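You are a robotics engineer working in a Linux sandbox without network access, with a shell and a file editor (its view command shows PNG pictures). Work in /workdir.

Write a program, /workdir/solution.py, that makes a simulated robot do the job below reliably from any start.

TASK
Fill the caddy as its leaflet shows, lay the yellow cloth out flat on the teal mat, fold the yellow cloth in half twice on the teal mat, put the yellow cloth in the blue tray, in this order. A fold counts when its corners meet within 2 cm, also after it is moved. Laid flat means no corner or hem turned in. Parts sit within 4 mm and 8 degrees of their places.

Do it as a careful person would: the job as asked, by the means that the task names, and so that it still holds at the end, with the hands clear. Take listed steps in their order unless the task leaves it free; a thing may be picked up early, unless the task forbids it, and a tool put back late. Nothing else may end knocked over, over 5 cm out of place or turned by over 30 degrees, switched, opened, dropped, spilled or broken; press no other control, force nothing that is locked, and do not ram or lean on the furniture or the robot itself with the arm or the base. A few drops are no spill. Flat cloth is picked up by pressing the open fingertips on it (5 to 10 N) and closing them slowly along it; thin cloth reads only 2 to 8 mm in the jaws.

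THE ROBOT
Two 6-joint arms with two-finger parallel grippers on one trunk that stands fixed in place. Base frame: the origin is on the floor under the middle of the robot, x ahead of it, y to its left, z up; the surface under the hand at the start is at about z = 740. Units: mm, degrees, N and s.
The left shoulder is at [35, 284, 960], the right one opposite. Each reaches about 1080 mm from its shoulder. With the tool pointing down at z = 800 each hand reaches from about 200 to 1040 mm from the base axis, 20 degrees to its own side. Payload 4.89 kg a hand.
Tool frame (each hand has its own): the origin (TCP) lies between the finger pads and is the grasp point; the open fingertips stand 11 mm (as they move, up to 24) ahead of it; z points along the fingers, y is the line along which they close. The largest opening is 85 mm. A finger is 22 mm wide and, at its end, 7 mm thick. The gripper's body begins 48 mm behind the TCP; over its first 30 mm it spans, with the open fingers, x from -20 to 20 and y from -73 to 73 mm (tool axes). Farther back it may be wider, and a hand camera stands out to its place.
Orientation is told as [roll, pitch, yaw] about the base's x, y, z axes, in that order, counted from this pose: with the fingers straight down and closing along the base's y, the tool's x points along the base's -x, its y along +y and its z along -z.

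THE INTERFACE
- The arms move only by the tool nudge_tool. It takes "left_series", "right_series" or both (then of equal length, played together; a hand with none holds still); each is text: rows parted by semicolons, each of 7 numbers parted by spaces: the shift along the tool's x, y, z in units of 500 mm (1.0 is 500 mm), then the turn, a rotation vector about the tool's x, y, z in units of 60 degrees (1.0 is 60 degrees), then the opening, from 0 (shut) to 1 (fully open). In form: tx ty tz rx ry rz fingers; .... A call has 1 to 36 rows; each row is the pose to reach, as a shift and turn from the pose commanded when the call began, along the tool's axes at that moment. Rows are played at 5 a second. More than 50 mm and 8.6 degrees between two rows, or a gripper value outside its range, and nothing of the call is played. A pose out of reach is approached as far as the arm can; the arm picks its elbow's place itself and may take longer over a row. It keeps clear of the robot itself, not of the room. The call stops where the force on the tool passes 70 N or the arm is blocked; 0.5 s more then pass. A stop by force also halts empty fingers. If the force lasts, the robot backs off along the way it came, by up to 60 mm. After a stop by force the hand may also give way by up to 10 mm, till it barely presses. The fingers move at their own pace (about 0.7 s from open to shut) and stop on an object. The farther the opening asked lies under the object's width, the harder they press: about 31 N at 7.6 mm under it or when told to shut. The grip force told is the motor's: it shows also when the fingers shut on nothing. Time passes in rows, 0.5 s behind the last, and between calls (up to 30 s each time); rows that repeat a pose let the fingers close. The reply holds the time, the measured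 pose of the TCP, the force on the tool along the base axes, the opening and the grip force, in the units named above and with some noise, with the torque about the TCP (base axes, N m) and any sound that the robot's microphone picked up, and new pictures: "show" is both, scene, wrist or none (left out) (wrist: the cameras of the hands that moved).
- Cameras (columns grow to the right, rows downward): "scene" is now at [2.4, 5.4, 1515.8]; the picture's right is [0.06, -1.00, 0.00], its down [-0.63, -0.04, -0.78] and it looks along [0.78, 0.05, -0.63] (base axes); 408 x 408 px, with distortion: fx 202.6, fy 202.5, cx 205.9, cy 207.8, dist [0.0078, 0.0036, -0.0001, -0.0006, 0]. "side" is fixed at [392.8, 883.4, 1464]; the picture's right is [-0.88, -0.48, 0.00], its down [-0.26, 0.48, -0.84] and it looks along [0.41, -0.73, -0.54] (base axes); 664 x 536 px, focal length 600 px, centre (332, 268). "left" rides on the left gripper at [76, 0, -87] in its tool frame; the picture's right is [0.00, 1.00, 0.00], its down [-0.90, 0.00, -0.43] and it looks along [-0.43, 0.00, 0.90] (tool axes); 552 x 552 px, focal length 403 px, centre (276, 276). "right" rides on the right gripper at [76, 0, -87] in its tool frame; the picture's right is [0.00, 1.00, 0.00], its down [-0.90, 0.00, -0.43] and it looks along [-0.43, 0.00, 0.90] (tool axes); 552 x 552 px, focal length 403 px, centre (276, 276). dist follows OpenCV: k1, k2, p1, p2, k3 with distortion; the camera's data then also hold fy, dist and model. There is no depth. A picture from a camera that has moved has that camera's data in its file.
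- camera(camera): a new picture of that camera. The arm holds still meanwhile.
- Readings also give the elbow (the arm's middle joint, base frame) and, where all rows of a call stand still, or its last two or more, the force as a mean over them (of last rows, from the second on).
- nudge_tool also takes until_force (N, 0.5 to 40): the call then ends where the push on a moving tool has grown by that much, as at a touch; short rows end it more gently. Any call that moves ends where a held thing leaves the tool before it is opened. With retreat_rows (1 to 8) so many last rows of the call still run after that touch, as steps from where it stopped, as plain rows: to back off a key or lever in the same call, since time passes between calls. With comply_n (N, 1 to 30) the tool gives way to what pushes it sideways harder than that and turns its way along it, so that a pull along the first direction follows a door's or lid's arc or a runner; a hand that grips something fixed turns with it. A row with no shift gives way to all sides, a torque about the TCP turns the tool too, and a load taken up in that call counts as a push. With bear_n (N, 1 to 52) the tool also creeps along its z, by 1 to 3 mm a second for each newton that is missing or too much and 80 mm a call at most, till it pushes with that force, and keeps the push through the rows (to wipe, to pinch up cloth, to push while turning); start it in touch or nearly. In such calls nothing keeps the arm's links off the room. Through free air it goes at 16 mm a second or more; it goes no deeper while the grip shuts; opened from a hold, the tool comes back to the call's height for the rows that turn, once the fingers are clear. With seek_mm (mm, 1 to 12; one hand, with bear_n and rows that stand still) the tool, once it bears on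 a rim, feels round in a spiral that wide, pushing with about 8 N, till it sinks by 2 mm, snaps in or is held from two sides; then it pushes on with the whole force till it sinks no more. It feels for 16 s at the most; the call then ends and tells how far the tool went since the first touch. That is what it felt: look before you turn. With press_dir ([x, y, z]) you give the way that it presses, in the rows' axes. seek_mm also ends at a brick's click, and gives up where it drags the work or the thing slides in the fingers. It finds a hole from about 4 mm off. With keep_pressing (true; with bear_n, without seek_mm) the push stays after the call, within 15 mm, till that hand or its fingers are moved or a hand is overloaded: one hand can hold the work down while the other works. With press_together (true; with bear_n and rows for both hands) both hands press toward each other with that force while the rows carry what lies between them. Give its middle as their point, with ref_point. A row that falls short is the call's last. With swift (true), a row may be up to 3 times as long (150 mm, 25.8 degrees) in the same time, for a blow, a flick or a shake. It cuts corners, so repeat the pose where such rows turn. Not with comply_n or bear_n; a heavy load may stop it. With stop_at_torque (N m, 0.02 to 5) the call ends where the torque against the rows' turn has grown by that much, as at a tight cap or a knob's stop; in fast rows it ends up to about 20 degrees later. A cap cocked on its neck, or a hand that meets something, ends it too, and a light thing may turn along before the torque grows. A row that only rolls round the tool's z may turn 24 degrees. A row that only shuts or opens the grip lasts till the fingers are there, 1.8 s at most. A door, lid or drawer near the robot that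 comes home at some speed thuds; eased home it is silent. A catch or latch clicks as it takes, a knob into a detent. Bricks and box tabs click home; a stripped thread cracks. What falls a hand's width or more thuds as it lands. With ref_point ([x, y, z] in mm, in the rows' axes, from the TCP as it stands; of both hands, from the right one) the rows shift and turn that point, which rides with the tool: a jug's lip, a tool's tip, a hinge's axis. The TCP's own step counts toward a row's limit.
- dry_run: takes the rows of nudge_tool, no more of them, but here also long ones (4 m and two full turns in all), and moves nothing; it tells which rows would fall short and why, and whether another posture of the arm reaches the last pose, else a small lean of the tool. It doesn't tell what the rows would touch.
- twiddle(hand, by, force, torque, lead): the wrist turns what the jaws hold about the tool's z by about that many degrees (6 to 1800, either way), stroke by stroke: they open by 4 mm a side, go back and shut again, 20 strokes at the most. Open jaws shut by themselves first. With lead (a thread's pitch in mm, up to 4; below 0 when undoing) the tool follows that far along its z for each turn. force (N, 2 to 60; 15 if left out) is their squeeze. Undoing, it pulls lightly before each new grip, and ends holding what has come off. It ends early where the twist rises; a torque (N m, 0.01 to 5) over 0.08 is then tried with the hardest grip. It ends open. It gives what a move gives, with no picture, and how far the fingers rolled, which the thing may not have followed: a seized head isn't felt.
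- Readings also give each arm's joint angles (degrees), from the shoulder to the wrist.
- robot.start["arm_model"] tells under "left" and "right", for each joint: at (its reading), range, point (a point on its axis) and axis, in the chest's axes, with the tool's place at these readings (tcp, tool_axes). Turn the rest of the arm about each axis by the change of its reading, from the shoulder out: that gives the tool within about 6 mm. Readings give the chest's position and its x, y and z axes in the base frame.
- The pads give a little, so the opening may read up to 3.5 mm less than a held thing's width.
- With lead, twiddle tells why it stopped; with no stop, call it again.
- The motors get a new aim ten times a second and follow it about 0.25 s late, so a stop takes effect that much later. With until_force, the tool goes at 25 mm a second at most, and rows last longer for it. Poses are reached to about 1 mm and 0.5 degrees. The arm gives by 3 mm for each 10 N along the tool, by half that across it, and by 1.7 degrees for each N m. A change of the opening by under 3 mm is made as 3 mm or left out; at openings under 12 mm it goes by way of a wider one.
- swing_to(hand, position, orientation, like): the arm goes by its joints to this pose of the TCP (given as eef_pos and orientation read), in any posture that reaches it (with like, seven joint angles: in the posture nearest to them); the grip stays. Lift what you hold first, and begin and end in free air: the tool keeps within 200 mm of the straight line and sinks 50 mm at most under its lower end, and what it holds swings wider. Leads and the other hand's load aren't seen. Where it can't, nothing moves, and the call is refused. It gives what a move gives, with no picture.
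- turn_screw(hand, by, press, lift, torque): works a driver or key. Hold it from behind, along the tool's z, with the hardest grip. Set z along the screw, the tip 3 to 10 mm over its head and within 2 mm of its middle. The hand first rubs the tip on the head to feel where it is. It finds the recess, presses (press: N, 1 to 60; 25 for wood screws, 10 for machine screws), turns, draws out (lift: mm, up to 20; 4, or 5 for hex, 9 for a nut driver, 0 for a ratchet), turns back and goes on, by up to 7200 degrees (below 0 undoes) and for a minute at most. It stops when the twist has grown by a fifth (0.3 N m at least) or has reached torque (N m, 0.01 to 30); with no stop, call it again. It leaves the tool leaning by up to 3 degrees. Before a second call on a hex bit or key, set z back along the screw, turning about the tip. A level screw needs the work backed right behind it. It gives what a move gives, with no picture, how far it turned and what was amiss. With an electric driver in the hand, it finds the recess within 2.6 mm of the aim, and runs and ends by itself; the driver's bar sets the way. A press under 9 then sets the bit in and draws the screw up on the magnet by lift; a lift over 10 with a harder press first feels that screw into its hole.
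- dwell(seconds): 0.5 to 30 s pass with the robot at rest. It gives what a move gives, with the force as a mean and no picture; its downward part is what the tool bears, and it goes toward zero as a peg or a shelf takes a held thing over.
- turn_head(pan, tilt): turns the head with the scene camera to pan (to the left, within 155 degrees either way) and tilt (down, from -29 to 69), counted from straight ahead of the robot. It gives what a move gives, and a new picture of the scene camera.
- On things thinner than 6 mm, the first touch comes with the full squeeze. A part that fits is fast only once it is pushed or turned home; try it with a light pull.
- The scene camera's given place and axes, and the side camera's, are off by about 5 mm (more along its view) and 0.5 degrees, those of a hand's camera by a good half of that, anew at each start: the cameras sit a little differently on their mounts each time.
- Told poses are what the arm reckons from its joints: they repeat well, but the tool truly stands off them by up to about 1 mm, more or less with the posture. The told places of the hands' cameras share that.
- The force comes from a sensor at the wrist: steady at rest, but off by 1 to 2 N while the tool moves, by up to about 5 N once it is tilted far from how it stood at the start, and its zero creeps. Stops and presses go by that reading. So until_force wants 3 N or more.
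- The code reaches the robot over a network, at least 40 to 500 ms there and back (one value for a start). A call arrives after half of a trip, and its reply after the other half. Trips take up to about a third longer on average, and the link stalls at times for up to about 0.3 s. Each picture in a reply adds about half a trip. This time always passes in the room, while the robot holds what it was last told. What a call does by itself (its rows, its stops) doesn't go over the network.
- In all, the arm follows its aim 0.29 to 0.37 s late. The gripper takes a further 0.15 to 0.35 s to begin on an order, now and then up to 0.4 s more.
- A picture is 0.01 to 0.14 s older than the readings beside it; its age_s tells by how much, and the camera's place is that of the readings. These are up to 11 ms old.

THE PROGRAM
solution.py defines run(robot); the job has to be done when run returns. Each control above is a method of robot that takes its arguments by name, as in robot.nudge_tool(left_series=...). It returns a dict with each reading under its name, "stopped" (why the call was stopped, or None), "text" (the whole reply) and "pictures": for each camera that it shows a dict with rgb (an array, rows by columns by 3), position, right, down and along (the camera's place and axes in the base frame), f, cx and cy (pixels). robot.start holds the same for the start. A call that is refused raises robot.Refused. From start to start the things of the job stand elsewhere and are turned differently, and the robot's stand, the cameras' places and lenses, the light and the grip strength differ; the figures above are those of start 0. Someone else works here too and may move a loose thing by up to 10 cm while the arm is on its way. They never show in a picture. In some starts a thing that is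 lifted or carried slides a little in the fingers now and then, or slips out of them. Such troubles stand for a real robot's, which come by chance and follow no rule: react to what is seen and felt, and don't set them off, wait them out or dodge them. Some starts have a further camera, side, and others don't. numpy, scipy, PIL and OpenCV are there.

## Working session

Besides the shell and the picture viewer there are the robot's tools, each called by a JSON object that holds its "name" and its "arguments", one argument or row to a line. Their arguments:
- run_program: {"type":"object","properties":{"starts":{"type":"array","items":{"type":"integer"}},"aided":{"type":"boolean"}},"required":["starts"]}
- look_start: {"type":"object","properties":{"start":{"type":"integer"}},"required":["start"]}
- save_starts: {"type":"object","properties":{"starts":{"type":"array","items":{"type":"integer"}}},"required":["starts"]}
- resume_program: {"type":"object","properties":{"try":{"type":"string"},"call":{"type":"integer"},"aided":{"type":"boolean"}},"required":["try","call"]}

Start 0 reads:
clock: 0.0
left_eef_pos: [584.0, 185.3, 1053.8]
left_orientation: [0.0, 0.0, 0.0]
left_wrist_force: [0.0, 0.0, 0.0]
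left_ft_torque: [0.0, 0.0, 0.0]
left_finger_gap: 85.3
left_gripper_force: 0.0
left_joint angles: [10.6, 10.2, 0.0, 91.9, 102.1, 90.0, 10.6]
left_elbow: [133.1, 399.2, 1377.9]
right_eef_pos: [610.1, -351.8, 1076.0]
right_orientation: [-0.1, -0.1, -0.1]
right_wrist_force: [0.0, 0.0, 0.0]
right_ft_torque: [0.0, 0.0, 0.0]
right_finger_gap: 85.3
right_gripper_force: 0.1
right_joint angles: [-6.9, 6.9, 0.0, 92.5, 99.5, 90.1, -6.8]
right_elbow: [112.0, -419.2, 1382.0]
chest position: [0.0, -0.0, 960.0]
chest axes: [[1.0, 0.0, 0.0], [0.0, 1.0, 0.0], [0.0, 0.0, 1.0]]
head pan, tilt: [3.5, 38.8]
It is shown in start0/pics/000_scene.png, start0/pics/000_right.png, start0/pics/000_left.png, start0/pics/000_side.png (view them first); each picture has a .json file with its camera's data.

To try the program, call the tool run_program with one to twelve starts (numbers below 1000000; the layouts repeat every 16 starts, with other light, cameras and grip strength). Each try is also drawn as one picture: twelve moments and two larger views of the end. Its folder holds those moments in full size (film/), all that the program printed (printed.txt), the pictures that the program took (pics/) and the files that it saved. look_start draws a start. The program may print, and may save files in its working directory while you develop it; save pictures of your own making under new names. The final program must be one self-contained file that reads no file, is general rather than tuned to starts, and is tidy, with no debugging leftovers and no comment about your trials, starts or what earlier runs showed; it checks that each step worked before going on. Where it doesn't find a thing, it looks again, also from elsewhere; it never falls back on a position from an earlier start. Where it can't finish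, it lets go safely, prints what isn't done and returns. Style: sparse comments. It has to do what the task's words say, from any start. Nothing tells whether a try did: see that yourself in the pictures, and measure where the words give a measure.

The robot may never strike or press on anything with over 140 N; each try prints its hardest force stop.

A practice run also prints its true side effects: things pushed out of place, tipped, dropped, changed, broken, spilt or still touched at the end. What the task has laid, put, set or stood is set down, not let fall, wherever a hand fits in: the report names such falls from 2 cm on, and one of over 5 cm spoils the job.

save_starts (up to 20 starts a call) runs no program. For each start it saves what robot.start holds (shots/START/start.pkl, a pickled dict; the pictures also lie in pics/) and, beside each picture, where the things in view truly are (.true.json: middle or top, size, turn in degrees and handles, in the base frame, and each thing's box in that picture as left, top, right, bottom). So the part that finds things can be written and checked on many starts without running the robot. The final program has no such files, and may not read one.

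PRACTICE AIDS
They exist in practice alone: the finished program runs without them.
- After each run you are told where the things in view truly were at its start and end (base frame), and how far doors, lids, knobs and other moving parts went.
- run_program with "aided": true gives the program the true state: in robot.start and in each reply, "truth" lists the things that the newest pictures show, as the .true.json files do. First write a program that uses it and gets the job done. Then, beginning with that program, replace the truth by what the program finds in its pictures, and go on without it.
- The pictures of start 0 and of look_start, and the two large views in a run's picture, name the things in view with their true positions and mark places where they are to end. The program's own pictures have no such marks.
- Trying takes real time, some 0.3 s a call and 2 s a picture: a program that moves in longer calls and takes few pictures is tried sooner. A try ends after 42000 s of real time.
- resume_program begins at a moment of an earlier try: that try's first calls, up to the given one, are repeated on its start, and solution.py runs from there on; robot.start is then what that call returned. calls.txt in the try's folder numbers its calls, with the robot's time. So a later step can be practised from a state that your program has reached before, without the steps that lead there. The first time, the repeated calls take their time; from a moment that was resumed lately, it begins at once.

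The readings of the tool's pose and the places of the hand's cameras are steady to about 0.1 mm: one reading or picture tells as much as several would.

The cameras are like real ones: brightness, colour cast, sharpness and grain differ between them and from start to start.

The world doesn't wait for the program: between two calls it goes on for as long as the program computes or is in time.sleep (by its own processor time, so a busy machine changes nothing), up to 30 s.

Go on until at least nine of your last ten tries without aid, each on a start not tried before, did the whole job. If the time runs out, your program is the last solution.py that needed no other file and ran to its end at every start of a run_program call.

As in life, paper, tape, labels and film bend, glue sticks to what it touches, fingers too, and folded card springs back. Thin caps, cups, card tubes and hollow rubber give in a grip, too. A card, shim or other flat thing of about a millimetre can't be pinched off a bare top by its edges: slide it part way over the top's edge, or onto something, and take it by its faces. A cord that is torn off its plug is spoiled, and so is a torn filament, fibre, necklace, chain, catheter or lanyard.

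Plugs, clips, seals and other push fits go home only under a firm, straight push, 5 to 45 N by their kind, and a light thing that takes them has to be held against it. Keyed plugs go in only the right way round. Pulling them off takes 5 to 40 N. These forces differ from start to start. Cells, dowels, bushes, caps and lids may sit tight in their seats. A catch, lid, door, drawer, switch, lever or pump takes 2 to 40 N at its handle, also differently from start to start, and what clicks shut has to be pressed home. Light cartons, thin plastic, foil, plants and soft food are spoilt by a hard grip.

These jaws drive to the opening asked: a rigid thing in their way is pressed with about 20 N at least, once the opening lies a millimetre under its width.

```bash
cd /workdir; ls -laR . | head -50; cat start0/pics/*.json; nproc; free -g; python3 -c "import cv2, scipy, numpy; print(cv2.__version__, scipy.__version__, numpy.__version__)"; pip list 2>/dev/null
```

```text
.:
total 16
drwxr-xr-x  4 agent agent 4096 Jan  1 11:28 .
drwxr-xr-x 22 root  root  4096 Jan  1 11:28 ..
drwxr-xr-x  2 agent agent 4096 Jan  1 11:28 pics
drwxr-xr-x  3 agent agent 4096 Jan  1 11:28 start0

./pics:
total 8
drwxr-xr-x 2 agent agent 4096 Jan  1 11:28 .
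drwxr-xr-x 4 agent agent 4096 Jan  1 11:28 ..

./start0:
total 12
drwxr-xr-x 3 agent agent 4096 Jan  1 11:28 .
drwxr-xr-x 4 agent agent 4096 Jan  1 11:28 ..
drwxr-xr-x 2 agent agent 4096 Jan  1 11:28 pics

./start0/pics:
total 1584
drwxr-xr-x 2 agent agent   4096 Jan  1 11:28 .
drwxr-xr-x 3 agent agent   4096 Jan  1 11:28 ..
-rw-r--r-- 1 agent agent    191 Jan  1  1970 000_left.json
-rw-r--r-- 1 agent agent 440472 Jan  1  1970 000_left.png
-rw-r--r-- 1 agent agent    195 Jan  1  1970 000_right.json
-rw-r--r-- 1 agent agent 353204 Jan  1  1970 000_right.png
-rw-r--r-- 1 agent agent    270 Jan  1  1970 000_scene.json
-rw-r--r-- 1 agent agent 220093 Jan  1  1970 000_scene.png
-rw-r--r-- 1 agent agent    195 Jan  1  1970 000_side.json
-rw-r--r-- 1 agent agent 574213 Jan  1  1970 000_side.png
{"position": [508.3, 185.4, 1141.1], "right": [-0.001, 1.0, -0.0003], "down": [0.9027, 0.001, 0.4303], "along": [0.4303, 0.0002, -0.9027], "f": 402.6, "cx": 276.0, "cy": 276.0, "age_s": 0.05}{"position": [534.5, -351.5, 1161.9], "right": [0.0003, 1.0, -0.0016], "down": [0.9018, 0.0004, 0.4321], "along": [0.4321, -0.0016, -0.9018], "f": 402.6, "cx": 276.0, "cy": 276.0, "age_s": 0.027}{"position": [2.4, 5.4, 1515.8], "right": [0.0611, -0.9981, 0.0], "down": [-0.6253, -0.0383, -0.7794], "along": [0.778, 0.0476, -0.6265], "f": 202.6, "cx": 205.9, "cy": 207.8, "fy": 202.5, "dist": [0.0078, 0.0036, -0.0001, -0.0006, 0], "model": "radial", "age_s": 0.041}{"position": [392.8, 883.4, 1464.0], "right": [-0.8756, -0.483, 0.0], "down": [-0.2628, 0.4765, -0.839], "along": [0.4052, -0.7346, -0.5441], "f": 600.4, "cx": 332.0, "cy": 268.0, "age_s": 0.055}2
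               total        used        free      shared  buff/cache   available
Mem:               3           0           3           0           0           3
Swap:              0           0           0
4.12.0 1.16.1 2.3.5
```

View /workdir/start0/pics/000_scene.png

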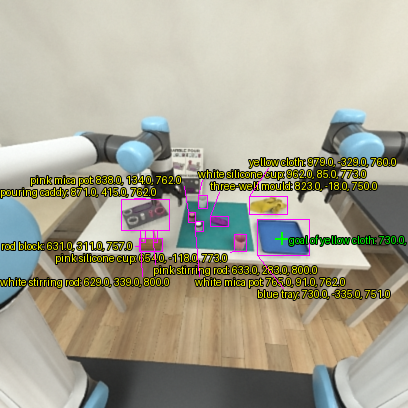

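View /workdir/start0/pics/000_right.png

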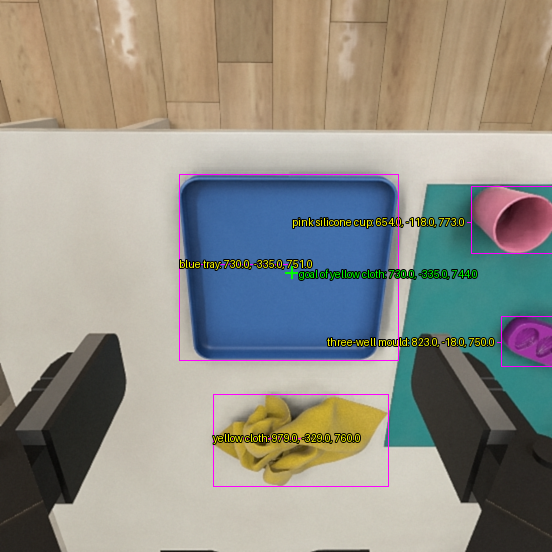

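View /workdir/start0/pics/000_left.png

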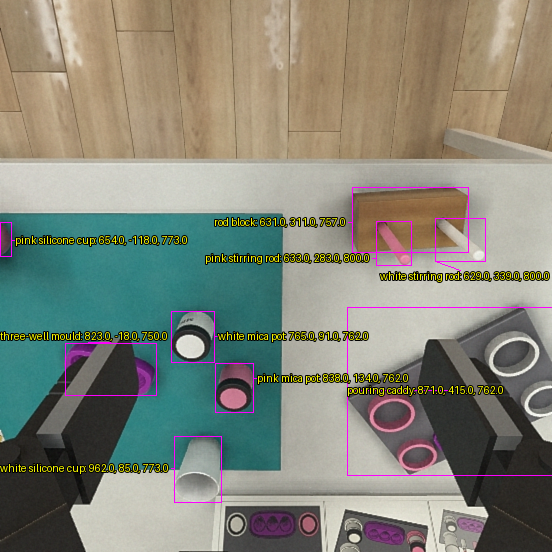

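View /workdir/start0/pics/000_side.png

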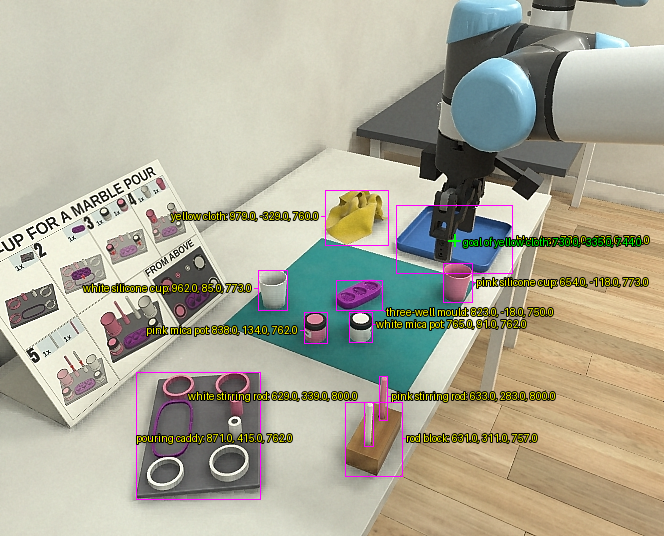

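{"name": "save_starts", "arguments": {
  "starts": [0,1,2,3,4,5,6,7,8,9,10,11,12,13,14,15]
}}

```text
shots/0: start.pkl, pics/000_scene.true.json, pics/000_right.true.json, pics/000_left.true.json, pics/000_side.true.json
shots/1: start.pkl, pics/000_scene.true.json, pics/000_right.true.json, pics/000_left.true.json, pics/000_side.true.json
shots/2: start.pkl, pics/000_scene.true.json, pics/000_right.true.json, pics/000_left.true.json, pics/000_side.true.json
shots/3: start.pkl, pics/000_scene.true.json, pics/000_right.true.json, pics/000_left.true.json, pics/000_side.true.json
shots/4: start.pkl, pics/000_scene.true.json, pics/000_right.true.json, pics/000_left.true.json, pics/000_side.true.json
shots/5: start.pkl, pics/000_scene.true.json, pics/000_right.true.json, pics/000_left.true.json, pics/000_side.true.json
shots/6: start.pkl, pics/000_scene.true.json, pics/000_right.true.json, pics/000_left.true.json, pics/000_side.true.json
shots/7: start.pkl, pics/000_scene.true.json, pics/000_right.true.json, pics/000_left.true.json, pics/000_side.true.json
shots/8: start.pkl, pics/000_scene.true.json, pics/000_right.true.json, pics/000_left.true.json, pics/000_side.true.json
shots/9: start.pkl, pics/000_scene.true.json, pics/000_right.true.json, pics/000_left.true.json, pics/000_side.true.json
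shots/10: start.pkl, pics/000_scene.true.json, pics/000_right.true.json, pics/000_left.true.json, pics/000_side.true.json
shots/11: start.pkl, pics/000_scene.true.json, pics/000_right.true.json, pics/000_left.true.json, pics/000_side.true.json
shots/12: start.pkl, pics/000_scene.true.json, pics/000_right.true.json, pics/000_left.true.json, pics/000_side.true.json
shots/13: start.pkl, pics/000_scene.true.json, pics/000_right.true.json, pics/000_left.true.json, pics/000_side.true.json
shots/14: start.pkl, pics/000_scene.true.json, pics/000_right.true.json, pics/000_left.true.json, pics/000_side.true.json
shots/15: start.pkl, pics/000_scene.true.json, pics/000_right.true.json, pics/000_left.true.json, pics/000_side.true.json
```

```bash
cd /workdir; ls shots/0 shots/0/pics; cat shots/0/pics/000_scene.true.json; echo; cat shots/0/pics/000_left.true.json; echo; python3 -c "
import pickle
d=pickle.load(open('shots/0/start.pkl','rb'))
for k,v in d.items():
    if k=='pictures':
        for c,p in v.items(): print(c,{a:(b.shape if a=='rgb' else b) for a,b in p.items()})
    else: print(k,':',v)
"
```

```text
shots/0:
pics
start.pkl

shots/0/pics:
000_left.json
000_left.png
000_left.true.json
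000_right.json
000_right.png
000_right.true.json
000_scene.json
000_scene.png
000_scene.true.json
000_side.json
000_side.png
000_side.true.json
{"time_s": 0.0, "things": [{"name": "pouring caddy", "centre": [871.0, 415.0, 762.0], "size": [230.0, 170.0, 44.0], "yaw": 125.0, "tilt": 0, "foot_top_z": [740.0, 784.0], "box": [121, 199, 169, 230]}, {"name": "three-well mould", "centre": [823.0, -18.0, 750.0], "size": [102.0, 47.0, 16.0], "yaw": 68.0, "tilt": 0, "foot_top_z": [742.0, 758.0], "box": [210, 216, 228, 226]}, {"name": "pink silicone cup", "centre": [654.0, -118.0, 773.0], "size": [56.0, 55.0, 62.0], "yaw": -98.0, "tilt": 0, "foot_top_z": [742.0, 804.0], "box": [234, 234, 246, 251]}, {"name": "pink mica pot", "centre": [838.0, 134.0, 762.0], "size": [42.0, 42.0, 41.0], "yaw": 105.0, "tilt": 0, "foot_top_z": [742.0, 783.0], "box": [188, 212, 195, 222]}, {"name": "pink stirring rod", "centre": [633.0, 283.0, 800.0], "size": [9.0, 9.0, 110.0], "yaw": 4.0, "tilt": 0, "foot_top_z": [745.0, 855.0], "box": [153, 230, 157, 242]}, {"name": "white silicone cup", "centre": [962.0, 85.0, 773.0], "size": [56.0, 55.0, 62.0], "yaw": 92.0, "tilt": 0, "foot_top_z": [742.0, 804.0], "box": [198, 195, 207, 208]}, {"name": "white mica pot", "centre": [765.0, 91.0, 762.0], "size": [42.0, 42.0, 41.0], "yaw": -23.0, "tilt": 0, "foot_top_z": [742.0, 783.0], "box": [195, 221, 203, 231]}, {"name": "white stirring rod", "centre": [629.0, 339.0, 800.0], "size": [9.0, 9.0, 110.0], "yaw": 4.0, "tilt": 0, "foot_top_z": [745.0, 855.0], "box": [140, 230, 145, 242]}, {"name": "yellow cloth", "centre": [979.0, -329.0, 760.0], "corners": [[946.0, -191.0, 741.0], [910.0, -360.0, 743.0], [994.0, -433.0, 750.0], [1038.0, -255.0, 741.0]], "top_z": 799.0, "own_corners": [[910.0, -360.0, 743.0], [994.0, -433.0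, 750.0], [1000.0, -312.0, 784.0], [946.0, -191.0, 741.0]], "lies_open": 0.27, "box": [249, 196, 287, 214]}, {"name": "teal mat", "top": [820.0, 0.0, 742.0], "size": [380.0, 380.0], "yaw": -90.0}, {"name": "pour tray", "top": [730.0, -335.0, 744.0], "size": [214.0, 214.0], "yaw": -90.0}, {"name": "rod block", "centre": [631.0, 311.0, 757.0], "size": [100.0, 50.0, 35.0], "yaw": -86.0, "tilt": 0, "foot_top_z": [740.0, 775.0], "box": [139, 238, 162, 251]}, {"name": "blue tray", "centre": [730.0, -335.0, 751.0], "size": [220.0, 220.0, 22.0], "yaw": -90.0, "tilt": 0, "foot_top_z": [740.0, 762.0], "box": [257, 219, 309, 255]}]}
{"time_s": 0.0, "things": [{"name": "pouring caddy", "centre": [871.0, 415.0, 762.0], "size": [230.0, 170.0, 44.0], "yaw": 125.0, "tilt": 0, "foot_top_z": [740.0, 784.0], "box": [347, 307, 552, 475]}, {"name": "three-well mould", "centre": [823.0, -18.0, 750.0], "size": [102.0, 47.0, 16.0], "yaw": 68.0, "tilt": 0, "foot_top_z": [742.0, 758.0], "box": [65, 343, 156, 395]}, {"name": "pink silicone cup", "centre": [654.0, -118.0, 773.0], "size": [56.0, 55.0, 62.0], "yaw": -98.0, "tilt": 0, "foot_top_z": [742.0, 804.0], "box": [0, 222, 11, 256]}, {"name": "pink mica pot", "centre": [838.0, 134.0, 762.0], "size": [42.0, 42.0, 41.0], "yaw": 105.0, "tilt": 0, "foot_top_z": [742.0, 783.0], "box": [215, 363, 253, 412]}, {"name": "pink stirring rod", "centre": [633.0, 283.0, 800.0], "size": [9.0, 9.0, 110.0], "yaw": 4.0, "tilt": 0, "foot_top_z": [745.0, 855.0], "box": [376, 221, 411, 265]}, {"name": "white silicone cup", "centre": [962.0, 85.0, 773.0], "size": [56.0, 55.0, 62.0], "yaw": 92.0, "tilt": 0, "foot_top_z": [742.0, 804.0], "box": [174, 436, 221, 502]}, {"name": "white mica pot", "centre": [765.0, 91.0, 762.0], "size": [42.0, 42.0, 41.0], "yaw": -23.0, "tilt":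 0, "foot_top_z": [742.0, 783.0], "box": [171, 311, 214, 362]}, {"name": "white stirring rod", "centre": [629.0, 339.0, 800.0], "size": [9.0, 9.0, 110.0], "yaw": 4.0, "tilt": 0, "foot_top_z": [745.0, 855.0], "box": [435, 218, 485, 261]}, {"name": "yellow cloth", "centre": [979.0, -329.0, 760.0], "corners": [[946.0, -191.0, 741.0], [910.0, -360.0, 743.0], [994.0, -433.0, 750.0], [1038.0, -255.0, 741.0]], "top_z": 799.0, "own_corners": [[910.0, -360.0, 743.0], [994.0, -433.0, 750.0], [1000.0, -312.0, 784.0], [946.0, -191.0, 741.0]], "lies_open": 0.27}, {"name": "teal mat", "top": [820.0, 0.0, 742.0], "size": [380.0, 380.0], "yaw": -90.0}, {"name": "pour tray", "top": [730.0, -335.0, 744.0], "size": [214.0, 214.0], "yaw": -90.0}, {"name": "rod block", "centre": [631.0, 311.0, 757.0], "size": [100.0, 50.0, 35.0], "yaw": -86.0, "tilt": 0, "foot_top_z": [740.0, 775.0], "box": [352, 187, 468, 252]}, {"name": "blue tray", "centre": [730.0, -335.0, 751.0], "size": [220.0, 220.0, 22.0], "yaw": -90.0, "tilt": 0, "foot_top_z": [740.0, 762.0]}]}
stopped : None
text : clock: 0.0
left_eef_pos: [584.0, 185.3, 1053.8]
left_orientation: [0.0, 0.0, 0.0]
left_wrist_force: [0.0, 0.0, 0.0]
left_ft_torque: [0.0, 0.0, 0.0]
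left_finger_gap: 85.3
left_gripper_force: 0.0
left_joint angles: [10.6, 10.2, 0.0, 91.9, 102.1, 90.0, 10.6]
left_elbow: [133.1, 399.2, 1377.9]
right_eef_pos: [610.1, -351.8, 1076.0]
right_orientation: [-0.1, -0.1, -0.1]
right_wrist_force: [0.0, 0.0, 0.0]
right_ft_torque: [0.0, 0.0, 0.0]
right_finger_gap: 85.3
right_gripper_force: 0.1
right_joint angles: [-6.9, 6.9, 0.0, 92.5, 99.5, 90.1, -6.8]
right_elbow: [112.0, -419.2, 1382.0]
chest position: [0.0, -0.0, 960.0]
chest axes: [[1.0, 0.0, 0.0], [0.0, 1.0, 0.0], [0.0, 0.0, 1.0]]
head pan, tilt: [3.5, 38.8]
clock : 0.0
left_eef_pos : [584.0, 185.3, 1053.8]
left_orientation : [0.0, 0.0, 0.0]
left_wrist_force : [0.0, 0.0, 0.0]
left_ft_torque : [0.0, 0.0, 0.0]
left_finger_gap : 85.3
left_gripper_force : 0.0
left_joint angles : [10.6, 10.2, 0.0, 91.9, 102.1, 90.0, 10.6]
left_elbow : [133.1, 399.2, 1377.9]
right_eef_pos : [610.1, -351.8, 1076.0]
right_orientation : [-0.1, -0.1, -0.1]
right_wrist_force : [0.0, 0.0, 0.0]
right_ft_torque : [0.0, 0.0, 0.0]
right_finger_gap : 85.3
right_gripper_force : 0.1
right_joint angles : [-6.9, 6.9, 0.0, 92.5, 99.5, 90.1, -6.8]
right_elbow : [112.0, -419.2, 1382.0]
chest position : [0.0, -0.0, 960.0]
chest axes : [[1.0, 0.0, 0.0], [0.0, 1.0, 0.0], [0.0, 0.0, 1.0]]
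head pan, tilt : [3.5, 38.8]
scene {'position': array([   2.4,    5.4, 1515.8]), 'right': array([ 0.0611, -0.9981,  0.    ]), 'down': array([-0.6253, -0.0383, -0.7794]), 'along': array([ 0.778 ,  0.0476, -0.6265]), 'f': 202.6, 'cx': 205.9, 'cy': 207.8, 'fy': 202.5, 'dist': array([ 0.0078,  0.0036, -0.0001, -0.0006,  0.    ]), 'model': 'radial', 'age_s': 0.041, 'rgb': (408, 408, 3)}
right {'position': array([ 534.5, -351.5, 1161.9]), 'right': array([ 3.0e-04,  1.0e+00, -1.6e-03]), 'down': array([9.018e-01, 4.000e-04, 4.321e-01]), 'along': array([ 0.4321, -0.0016, -0.9018]), 'f': 402.6, 'cx': 276.0, 'cy': 276.0, 'age_s': 0.027, 'rgb': (552, 552, 3)}
left {'position': array([ 508.3,  185.4, 1141.1]), 'right': array([-1.e-03,  1.e+00, -3.e-04]), 'down': array([0.9027, 0.001 , 0.4303]), 'along': array([ 4.303e-01,  2.000e-04, -9.027e-01]), 'f': 402.6, 'cx': 276.0, 'cy': 276.0, 'age_s': 0.05, 'rgb': (552, 552, 3)}
side {'position': array([ 392.8,  883.4, 1464. ]), 'right': array([-0.8756, -0.483 ,  0.    ]), 'down': array([-0.2628,  0.4765, -0.839 ]), 'along': array([ 0.4052, -0.7346, -0.5441]), 'f': 600.4, 'cx': 332.0, 'cy': 268.0, 'age_s': 0.055, 'rgb': (536, 664, 3)}
arm_model : {'left': {'at': [10.63, 10.21, 0.0, 91.94, 102.12, 89.99, 10.64], 'range': [[-170.0, 170.0], [-95.0, 112.0], [0.0, 0.0], [2.0, 164.0], [-66.0, 273.0], [-170.0, 170.0], [-175.0, 175.0]], 'point': [[60.0, 420.0, 0.0], [34.6, 284.4, 0.0], [34.6, 284.4, 0.0], [132.7, 399.2, 418.3], [509.4, 328.5, 335.8], [486.0, 203.7, 335.8], [584.2, 185.3, 235.8]], 'axis': [[0.0, 0.0, -1.0], [0.1844, 0.9828, 0.0], [0.0, 0.0, 0.0], [0.1844, 0.9828, 0.0], [-0.1844, -0.9828, 0.0], [0.9828, -0.1844, -0.0005], [0.0005, 0.0001, 1.0]], 'slides': [False, False, False, False, False, False, False], 'tcp': [584.1, 185.2, 93.7],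 'tool_axes': [[-1.0, -0.0002, 0.0005], [-0.0002, 1.0, -0.0001], [-0.0005, -0.0001, -1.0]]}, 'right': {'at': [-6.89, 6.9, 0.0, 92.52, 99.49, 90.06, -6.84], 'range': [[-170.0, 170.0], [-95.0, 112.0], [0.0, 0.0], [2.0, 164.0], [-66.0, 273.0], [-170.0, 170.0], [-175.0, 175.0]], 'point': [[60.0, -420.0, 0.0], [76.6, -283.0, 0.0], [76.6, -283.0, 0.0], [111.5, -419.2, 421.9], [495.4, -465.6, 357.8], [510.7, -339.5, 357.8], [610.1, -351.6, 257.9]], 'axis': [[0.0, 0.0, 1.0], [0.1199, 0.9928, 0.0], [0.0, 0.0, 0.0], [0.1199, 0.9928, 0.0], [-0.1199, -0.9928, 0.0], [-0.9928, 0.1199, -0.0014], [0.0012, -0.0012, -1.0]], 'slides': [False, False, False, False, False, False, False], 'tcp': [610.2, -351.8, 115.9], 'tool_axes': [[-1.0, 0.0009, -0.0012], [0.0009, 1.0, -0.0012], [0.0012, -0.0012, -1.0]]}}
```

```bash
cd /workdir; mkdir -p dev out; cat > dev/tab.py <<'E'
import json,glob,pickle,sys
for s in range(16):
    T={}
    for f in glob.glob(f'shots/{s}/pics/*.true.json'):
        for t in json.load(open(f))['things']: T[t['name']]=t
    d=pickle.load(open(f'shots/{s}/start.pkl','rb'))
    print('==',s,d['left_eef_pos'],d['right_eef_pos'],d['head pan, tilt'],list(d['pictures']))
    for n,t in T.items():
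        if 'own_corners' in t: print('   ',n,t['centre'],t['own_corners'],t['top_z'],t['lies_open'])
        elif s<3 or n in('pouring caddy','teal mat','blue tray','rod block'): print('   ',n,t.get('centre',t.get('top')),t['size'],t['yaw'])
E
python3 dev/tab.py
python3 -c "
from PIL import Image
for k in range(2):
    im=Image.new('RGB',(664*3,536*3))
    for i in range(8):
        im.paste(Image.open(f'shots/{k*8+i}/pics/000_side.png'),((i%3)*664,(i//3)*536))
    im.save(f'out/side{k}.png')
"
```

```text
== 0 [584.0, 185.3, 1053.8] [610.1, -351.8, 1076.0] [3.5, 38.8] ['scene', 'right', 'left', 'side']
    pouring caddy [871.0, 415.0, 762.0] [230.0, 170.0, 44.0] 125.0
    three-well mould [823.0, -18.0, 750.0] [102.0, 47.0, 16.0] 68.0
    pink silicone cup [654.0, -118.0, 773.0] [56.0, 55.0, 62.0] -98.0
    pink mica pot [838.0, 134.0, 762.0] [42.0, 42.0, 41.0] 105.0
    pink stirring rod [633.0, 283.0, 800.0] [9.0, 9.0, 110.0] 4.0
    white silicone cup [962.0, 85.0, 773.0] [56.0, 55.0, 62.0] 92.0
    white mica pot [765.0, 91.0, 762.0] [42.0, 42.0, 41.0] -23.0
    white stirring rod [629.0, 339.0, 800.0] [9.0, 9.0, 110.0] 4.0
    yellow cloth [979.0, -329.0, 760.0] [[910.0, -360.0, 743.0], [994.0, -433.0, 750.0], [1000.0, -312.0, 784.0], [946.0, -191.0, 741.0]] 799.0 0.27
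    teal mat [820.0, 0.0, 742.0] [380.0, 380.0] -90.0
    pour tray [730.0, -335.0, 744.0] [214.0, 214.0] -90.0
    rod block [631.0, 311.0, 757.0] [100.0, 50.0, 35.0] -86.0
    blue tray [730.0, -335.0, 751.0] [220.0, 220.0, 22.0] -90.0
== 1 [503.5, 330.5, 994.6] [685.7, -280.5, 993.0] [4.9, 45.8] ['scene', 'right', 'left', 'side']
    pouring caddy [867.0, 452.0, 762.0] [230.0, 170.0, 44.0] -172.0
    three-well mould [768.0, 32.0, 750.0] [102.0, 47.0, 16.0] -7.0
    pink silicone cup [750.0, 111.0, 773.0] [56.0, 55.0, 62.0] 74.0
    pink mica pot [704.0, -55.0, 762.0] [42.0, 42.0, 41.0] 145.0
    pink stirring rod [663.0, 392.0, 800.0] [9.0, 9.0, 110.0] -19.0
    white silicone cup [860.0, 281.0, 773.0] [56.0, 55.0, 62.0] 78.0
    white mica pot [760.0, 190.0, 762.0] [42.0, 42.0, 41.0] -24.0
    white stirring rod [681.0, 445.0, 800.0] [9.0, 9.0, 110.0] -19.0
    yellow cloth [964.0, -273.0, 759.0] [[906.0, -261.0, 741.0], [949.0, -367.0, 741.0], [938.0, -366.0, 764.0], [1051.0, -158.0, 741.0]] 796.0 0.28
    teal mat [820.0, 100.0, 742.0] [380.0, 380.0] -90.0
    pour tray [730.0, -235.0, 744.0] [214.0, 214.0] -90.0
    blue tray [730.0, -235.0, 751.0] [220.0, 220.0, 22.0] -90.0
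    rod block [672.0, 418.0, 757.0] [100.0, 50.0, 35.0] -109.0
== 2 [580.4, 254.0, 1055.9] [536.7, -162.2, 1068.9] [-0.4, 40.9] ['scene', 'right', 'left', 'side']
    pouring caddy [872.0, 392.0, 762.0] [230.0, 170.0, 44.0] -68.0
    three-well mould [881.0, 78.0, 750.0] [102.0, 47.0, 16.0] -19.0
    pink silicone cup [729.0, 196.0, 773.0] [56.0, 55.0, 62.0] -57.0
    pink mica pot [854.0, -30.0, 762.0] [42.0, 42.0, 41.0] -94.0
    pink stirring rod [669.0, 284.0, 800.0] [9.0, 9.0, 110.0] -21.0
    white silicone cup [700.0, -109.0, 773.0] [56.0, 55.0, 62.0] -5.0
    white mica pot [870.0, 175.0, 762.0] [42.0, 42.0, 41.0] -87.0
    white stirring rod [689.0, 337.0, 800.0] [9.0, 9.0, 110.0] -21.0
    yellow cloth [958.0, -337.0, 766.0] [[901.0, -353.0, 746.0], [967.0, -440.0, 749.0], [917.0, -349.0, 783.0], [956.0, -204.0, 741.0]] 818.0 0.22
    teal mat [820.0, 0.0, 742.0] [380.0, 380.0] -90.0
    pour tray [730.0, -335.0, 744.0] [214.0, 214.0] -90.0
    rod block [679.0, 311.0, 757.0] [100.0, 50.0, 35.0] -111.0
    blue tray [730.0, -335.0, 751.0] [220.0, 220.0, 22.0] -90.0
== 3 [655.5, 424.9, 990.2] [545.5, -129.3, 1001.6] [8.4, 51.3] ['scene', 'right', 'left', 'side']
    pouring caddy [857.0, 603.0, 762.0] [230.0, 170.0, 44.0] 168.0
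    yellow cloth [959.0, -214.0, 761.0] [[880.0, -217.0, 741.0], [910.0, -323.0, 752.0], [971.0, -279.0, 795.0], [999.0, -83.0, 741.0]] 798.0 0.3
    teal mat [820.0, 150.0, 742.0] [380.0, 380.0] -90.0
    rod block [634.0, 461.0, 757.0] [100.0, 50.0, 35.0] -91.0
    blue tray [730.0, -185.0, 751.0] [220.0, 220.0, 22.0] -90.0
== 4 [699.2, 284.6, 1001.9] [669.0, -287.6, 1018.7] [2.7, 53.9] ['scene', 'right', 'left', 'side']
    pouring caddy [876.0, 397.0, 762.0] [230.0, 170.0, 44.0] -30.0
    yellow cloth [992.0, -373.0, 761.0] [[938.0, -397.0, 747.0], [1024.0, -474.0, 755.0], [1074.0, -416.0, 786.0], [963.0, -240.0, 741.0]] 795.0 0.25
    teal mat [820.0, 0.0, 742.0] [380.0, 380.0] -90.0
    rod block [671.0, 300.0, 757.0] [100.0, 50.0, 35.0] -85.0
    blue tray [730.0, -335.0, 751.0] [220.0, 220.0, 22.0] -90.0
== 5 [556.5, 356.4, 1024.9] [601.9, -209.7, 1004.0] [11.5, 44.0] ['scene', 'right', 'left', 'side']
    pouring caddy [894.0, 521.0, 762.0] [230.0, 170.0, 44.0] 104.0
    yellow cloth [975.0, -199.0, 758.0] [[913.0, -185.0, 741.0], [937.0, -309.0, 741.0], [969.0, -299.0, 741.0], [1067.0, -85.0, 741.0]] 801.0 0.31
    teal mat [820.0, 100.0, 742.0] [380.0, 380.0] -90.0
    rod block [656.0, 378.0, 757.0] [100.0, 50.0, 35.0] -98.0
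    blue tray [730.0, -235.0, 751.0] [220.0, 220.0, 22.0] -90.0
== 6 [543.4, 376.2, 1029.6] [555.8, -72.0, 1064.6] [14.5, 44.4] ['scene', 'right', 'left', 'side']
    pouring caddy [906.0, 602.0, 762.0] [230.0, 170.0, 44.0] -97.0
    yellow cloth [959.0, -151.0, 762.0] [[894.0, -136.0, 741.0], [931.0, -242.0, 756.0], [1002.0, -158.0, 767.0], [1000.0, -22.0, 741.0]] 800.0 0.25
    teal mat [820.0, 200.0, 742.0] [380.0, 380.0] -90.0
    rod block [698.0, 525.0, 757.0] [100.0, 50.0, 35.0] -118.0
    blue tray [730.0, -135.0, 751.0] [220.0, 220.0, 22.0] -90.0
== 7 [511.6, 229.4, 1019.6] [655.0, -181.2, 1012.7] [1.7, 37.9] ['scene', 'right', 'left', 'side']
    pouring caddy [879.0, 517.0, 762.0] [230.0, 170.0, 44.0] 165.0
    yellow cloth [971.0, -245.0, 762.0] [[905.0, -247.0, 753.0], [953.0, -346.0, 748.0], [910.0, -248.0, 756.0], [1039.0, -139.0, 741.0]] 810.0 0.21
    teal mat [820.0, 100.0, 742.0] [380.0, 380.0] -90.0
    blue tray [730.0, -235.0, 751.0] [220.0, 220.0, 22.0] -90.0
    rod block [658.0, 430.0, 757.0] [100.0, 50.0, 35.0] -105.0
== 8 [559.3, 200.7, 998.0] [647.5, -272.6, 1073.1] [6.7, 51.8] ['scene', 'right', 'left', 'side']
    pouring caddy [869.0, 429.0, 762.0] [230.0, 170.0, 44.0] 25.0
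    yellow cloth [955.0, -251.0, 757.0] [[892.0, -263.0, 741.0], [957.0, -366.0, 741.0], [973.0, -349.0, 762.0], [1005.0, -122.0, 742.0]] 791.0 0.31
    teal mat [820.0, 50.0, 742.0] [380.0, 380.0] -90.0
    rod block [663.0, 398.0, 757.0] [100.0, 50.0, 35.0] -99.0
    blue tray [730.0, -285.0, 751.0] [220.0, 220.0, 22.0] -90.0
== 9 [602.7, 245.7, 1019.0] [531.1, -179.4, 988.6] [6.1, 45.6] ['scene', 'right', 'left', 'side']
    pouring caddy [871.0, 410.0, 762.0] [230.0, 170.0, 44.0] 151.0
    yellow cloth [960.0, -227.0, 759.0] [[908.0, -252.0, 744.0], [992.0, -316.0, 742.0], [963.0, -274.0, 775.0], [976.0, -96.0, 741.0]] 799.0 0.27
    teal mat [820.0, 100.0, 742.0] [380.0, 380.0] -90.0
    rod block [669.0, 345.0, 757.0] [100.0, 50.0, 35.0] -73.0
    blue tray [730.0, -235.0, 751.0] [220.0, 220.0, 22.0] -90.0
== 10 [629.4, 301.4, 1049.7] [517.5, -215.1, 1074.1] [-2.3, 48.1] ['scene', 'right', 'left', 'side']
    pouring caddy [911.0, 379.0, 762.0] [230.0, 170.0, 44.0] -98.0
    yellow cloth [938.0, -380.0, 765.0] [[866.0, -401.0, 742.0], [942.0, -492.0, 746.0], [889.0, -453.0, 769.0], [926.0, -274.0, 741.0]] 800.0 0.21
    teal mat [820.0, 0.0, 742.0] [380.0, 380.0] -90.0
    rod block [676.0, 311.0, 757.0] [100.0, 50.0, 35.0] -75.0
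    blue tray [730.0, -335.0, 751.0] [220.0, 220.0, 22.0] -90.0
== 11 [556.1, 67.8, 1049.7] [547.4, -545.6, 1068.6] [-8.6, 43.4] ['scene', 'right', 'left', 'side']
    pouring caddy [874.0, 144.0, 762.0] [230.0, 170.0, 44.0] 143.0
    yellow cloth [1008.0, -530.0, 767.0] [[928.0, -543.0, 749.0], [989.0, -647.0, 748.0], [1004.0, -607.0, 780.0], [997.0, -400.0, 741.0]] 827.0 0.21
    teal mat [820.0, -200.0, 742.0] [380.0, 380.0] -90.0
    rod block [633.0, 50.0, 757.0] [100.0, 50.0, 35.0] -95.0
    blue tray [730.0, -535.0, 751.0] [220.0, 220.0, 22.0] -90.0
== 12 [582.8, 371.4, 1034.6] [640.6, -89.6, 993.6] [9.7, 44.1] ['scene', 'right', 'left', 'side']
    pouring caddy [889.0, 602.0, 762.0] [230.0, 170.0, 44.0] 113.0
    yellow cloth [1006.0, -96.0, 763.0] [[933.0, -108.0, 741.0], [1002.0, -208.0, 748.0], [972.0, -177.0, 767.0], [1030.0, 46.0, 745.0]] 814.0 0.23
    teal mat [820.0, 200.0, 742.0] [380.0, 380.0] -90.0
    blue tray [730.0, -135.0, 751.0] [220.0, 220.0, 22.0] -90.0
    rod block [676.0, 479.0, 757.0] [100.0, 50.0, 35.0] -93.0
== 13 [533.2, 321.8, 1026.1] [590.1, -183.3, 1037.6] [7.6, 44.0] ['scene', 'right', 'left', 'side']
    pouring caddy [886.0, 447.0, 762.0] [230.0, 170.0, 44.0] -160.0
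    yellow cloth [985.0, -227.0, 764.0] [[918.0, -233.0, 741.0], [997.0, -319.0, 745.0], [968.0, -317.0, 741.0], [972.0, -110.0, 741.0]] 803.0 0.2
    teal mat [820.0, 100.0, 742.0] [380.0, 380.0] -90.0
    rod block [648.0, 359.0, 757.0] [100.0, 50.0, 35.0] -69.0
    blue tray [730.0, -235.0, 751.0] [220.0, 220.0, 22.0] -90.0
== 14 [557.4, 397.9, 1032.7] [544.5, -133.0, 1042.7] [11.7, 31.9] ['scene', 'right', 'left', 'side']
    pouring caddy [852.0, 527.0, 762.0] [230.0, 170.0, 44.0] -167.0
    yellow cloth [996.0, -112.0, 762.0] [[936.0, -151.0, 743.0], [1026.0, -217.0, 753.0], [964.0, -186.0, 774.0], [970.0, 19.0, 748.0]] 803.0 0.21
    teal mat [820.0, 200.0, 742.0] [380.0, 380.0] -90.0
    rod block [670.0, 548.0, 757.0] [100.0, 50.0, 35.0] -99.0
    blue tray [730.0, -135.0, 751.0] [220.0, 220.0, 22.0] -90.0
== 15 [599.6, 446.5, 1082.8] [558.1, -57.6, 1074.9] [10.5, 43.1] ['scene', 'right', 'left', 'side']
    pouring caddy [871.0, 593.0, 762.0] [230.0, 170.0, 44.0] -161.0
    yellow cloth [981.0, -69.0, 762.0] [[916.0, -93.0, 746.0], [994.0, -179.0, 744.0], [926.0, -133.0, 783.0], [1003.0, 41.0, 743.0]] 805.0 0.21
    teal mat [820.0, 200.0, 742.0] [380.0, 380.0] -90.0
    rod block [632.0, 475.0, 757.0] [100.0, 50.0, 35.0] -80.0
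    blue tray [730.0, -135.0, 751.0] [220.0, 220.0, 22.0] -90.0
```

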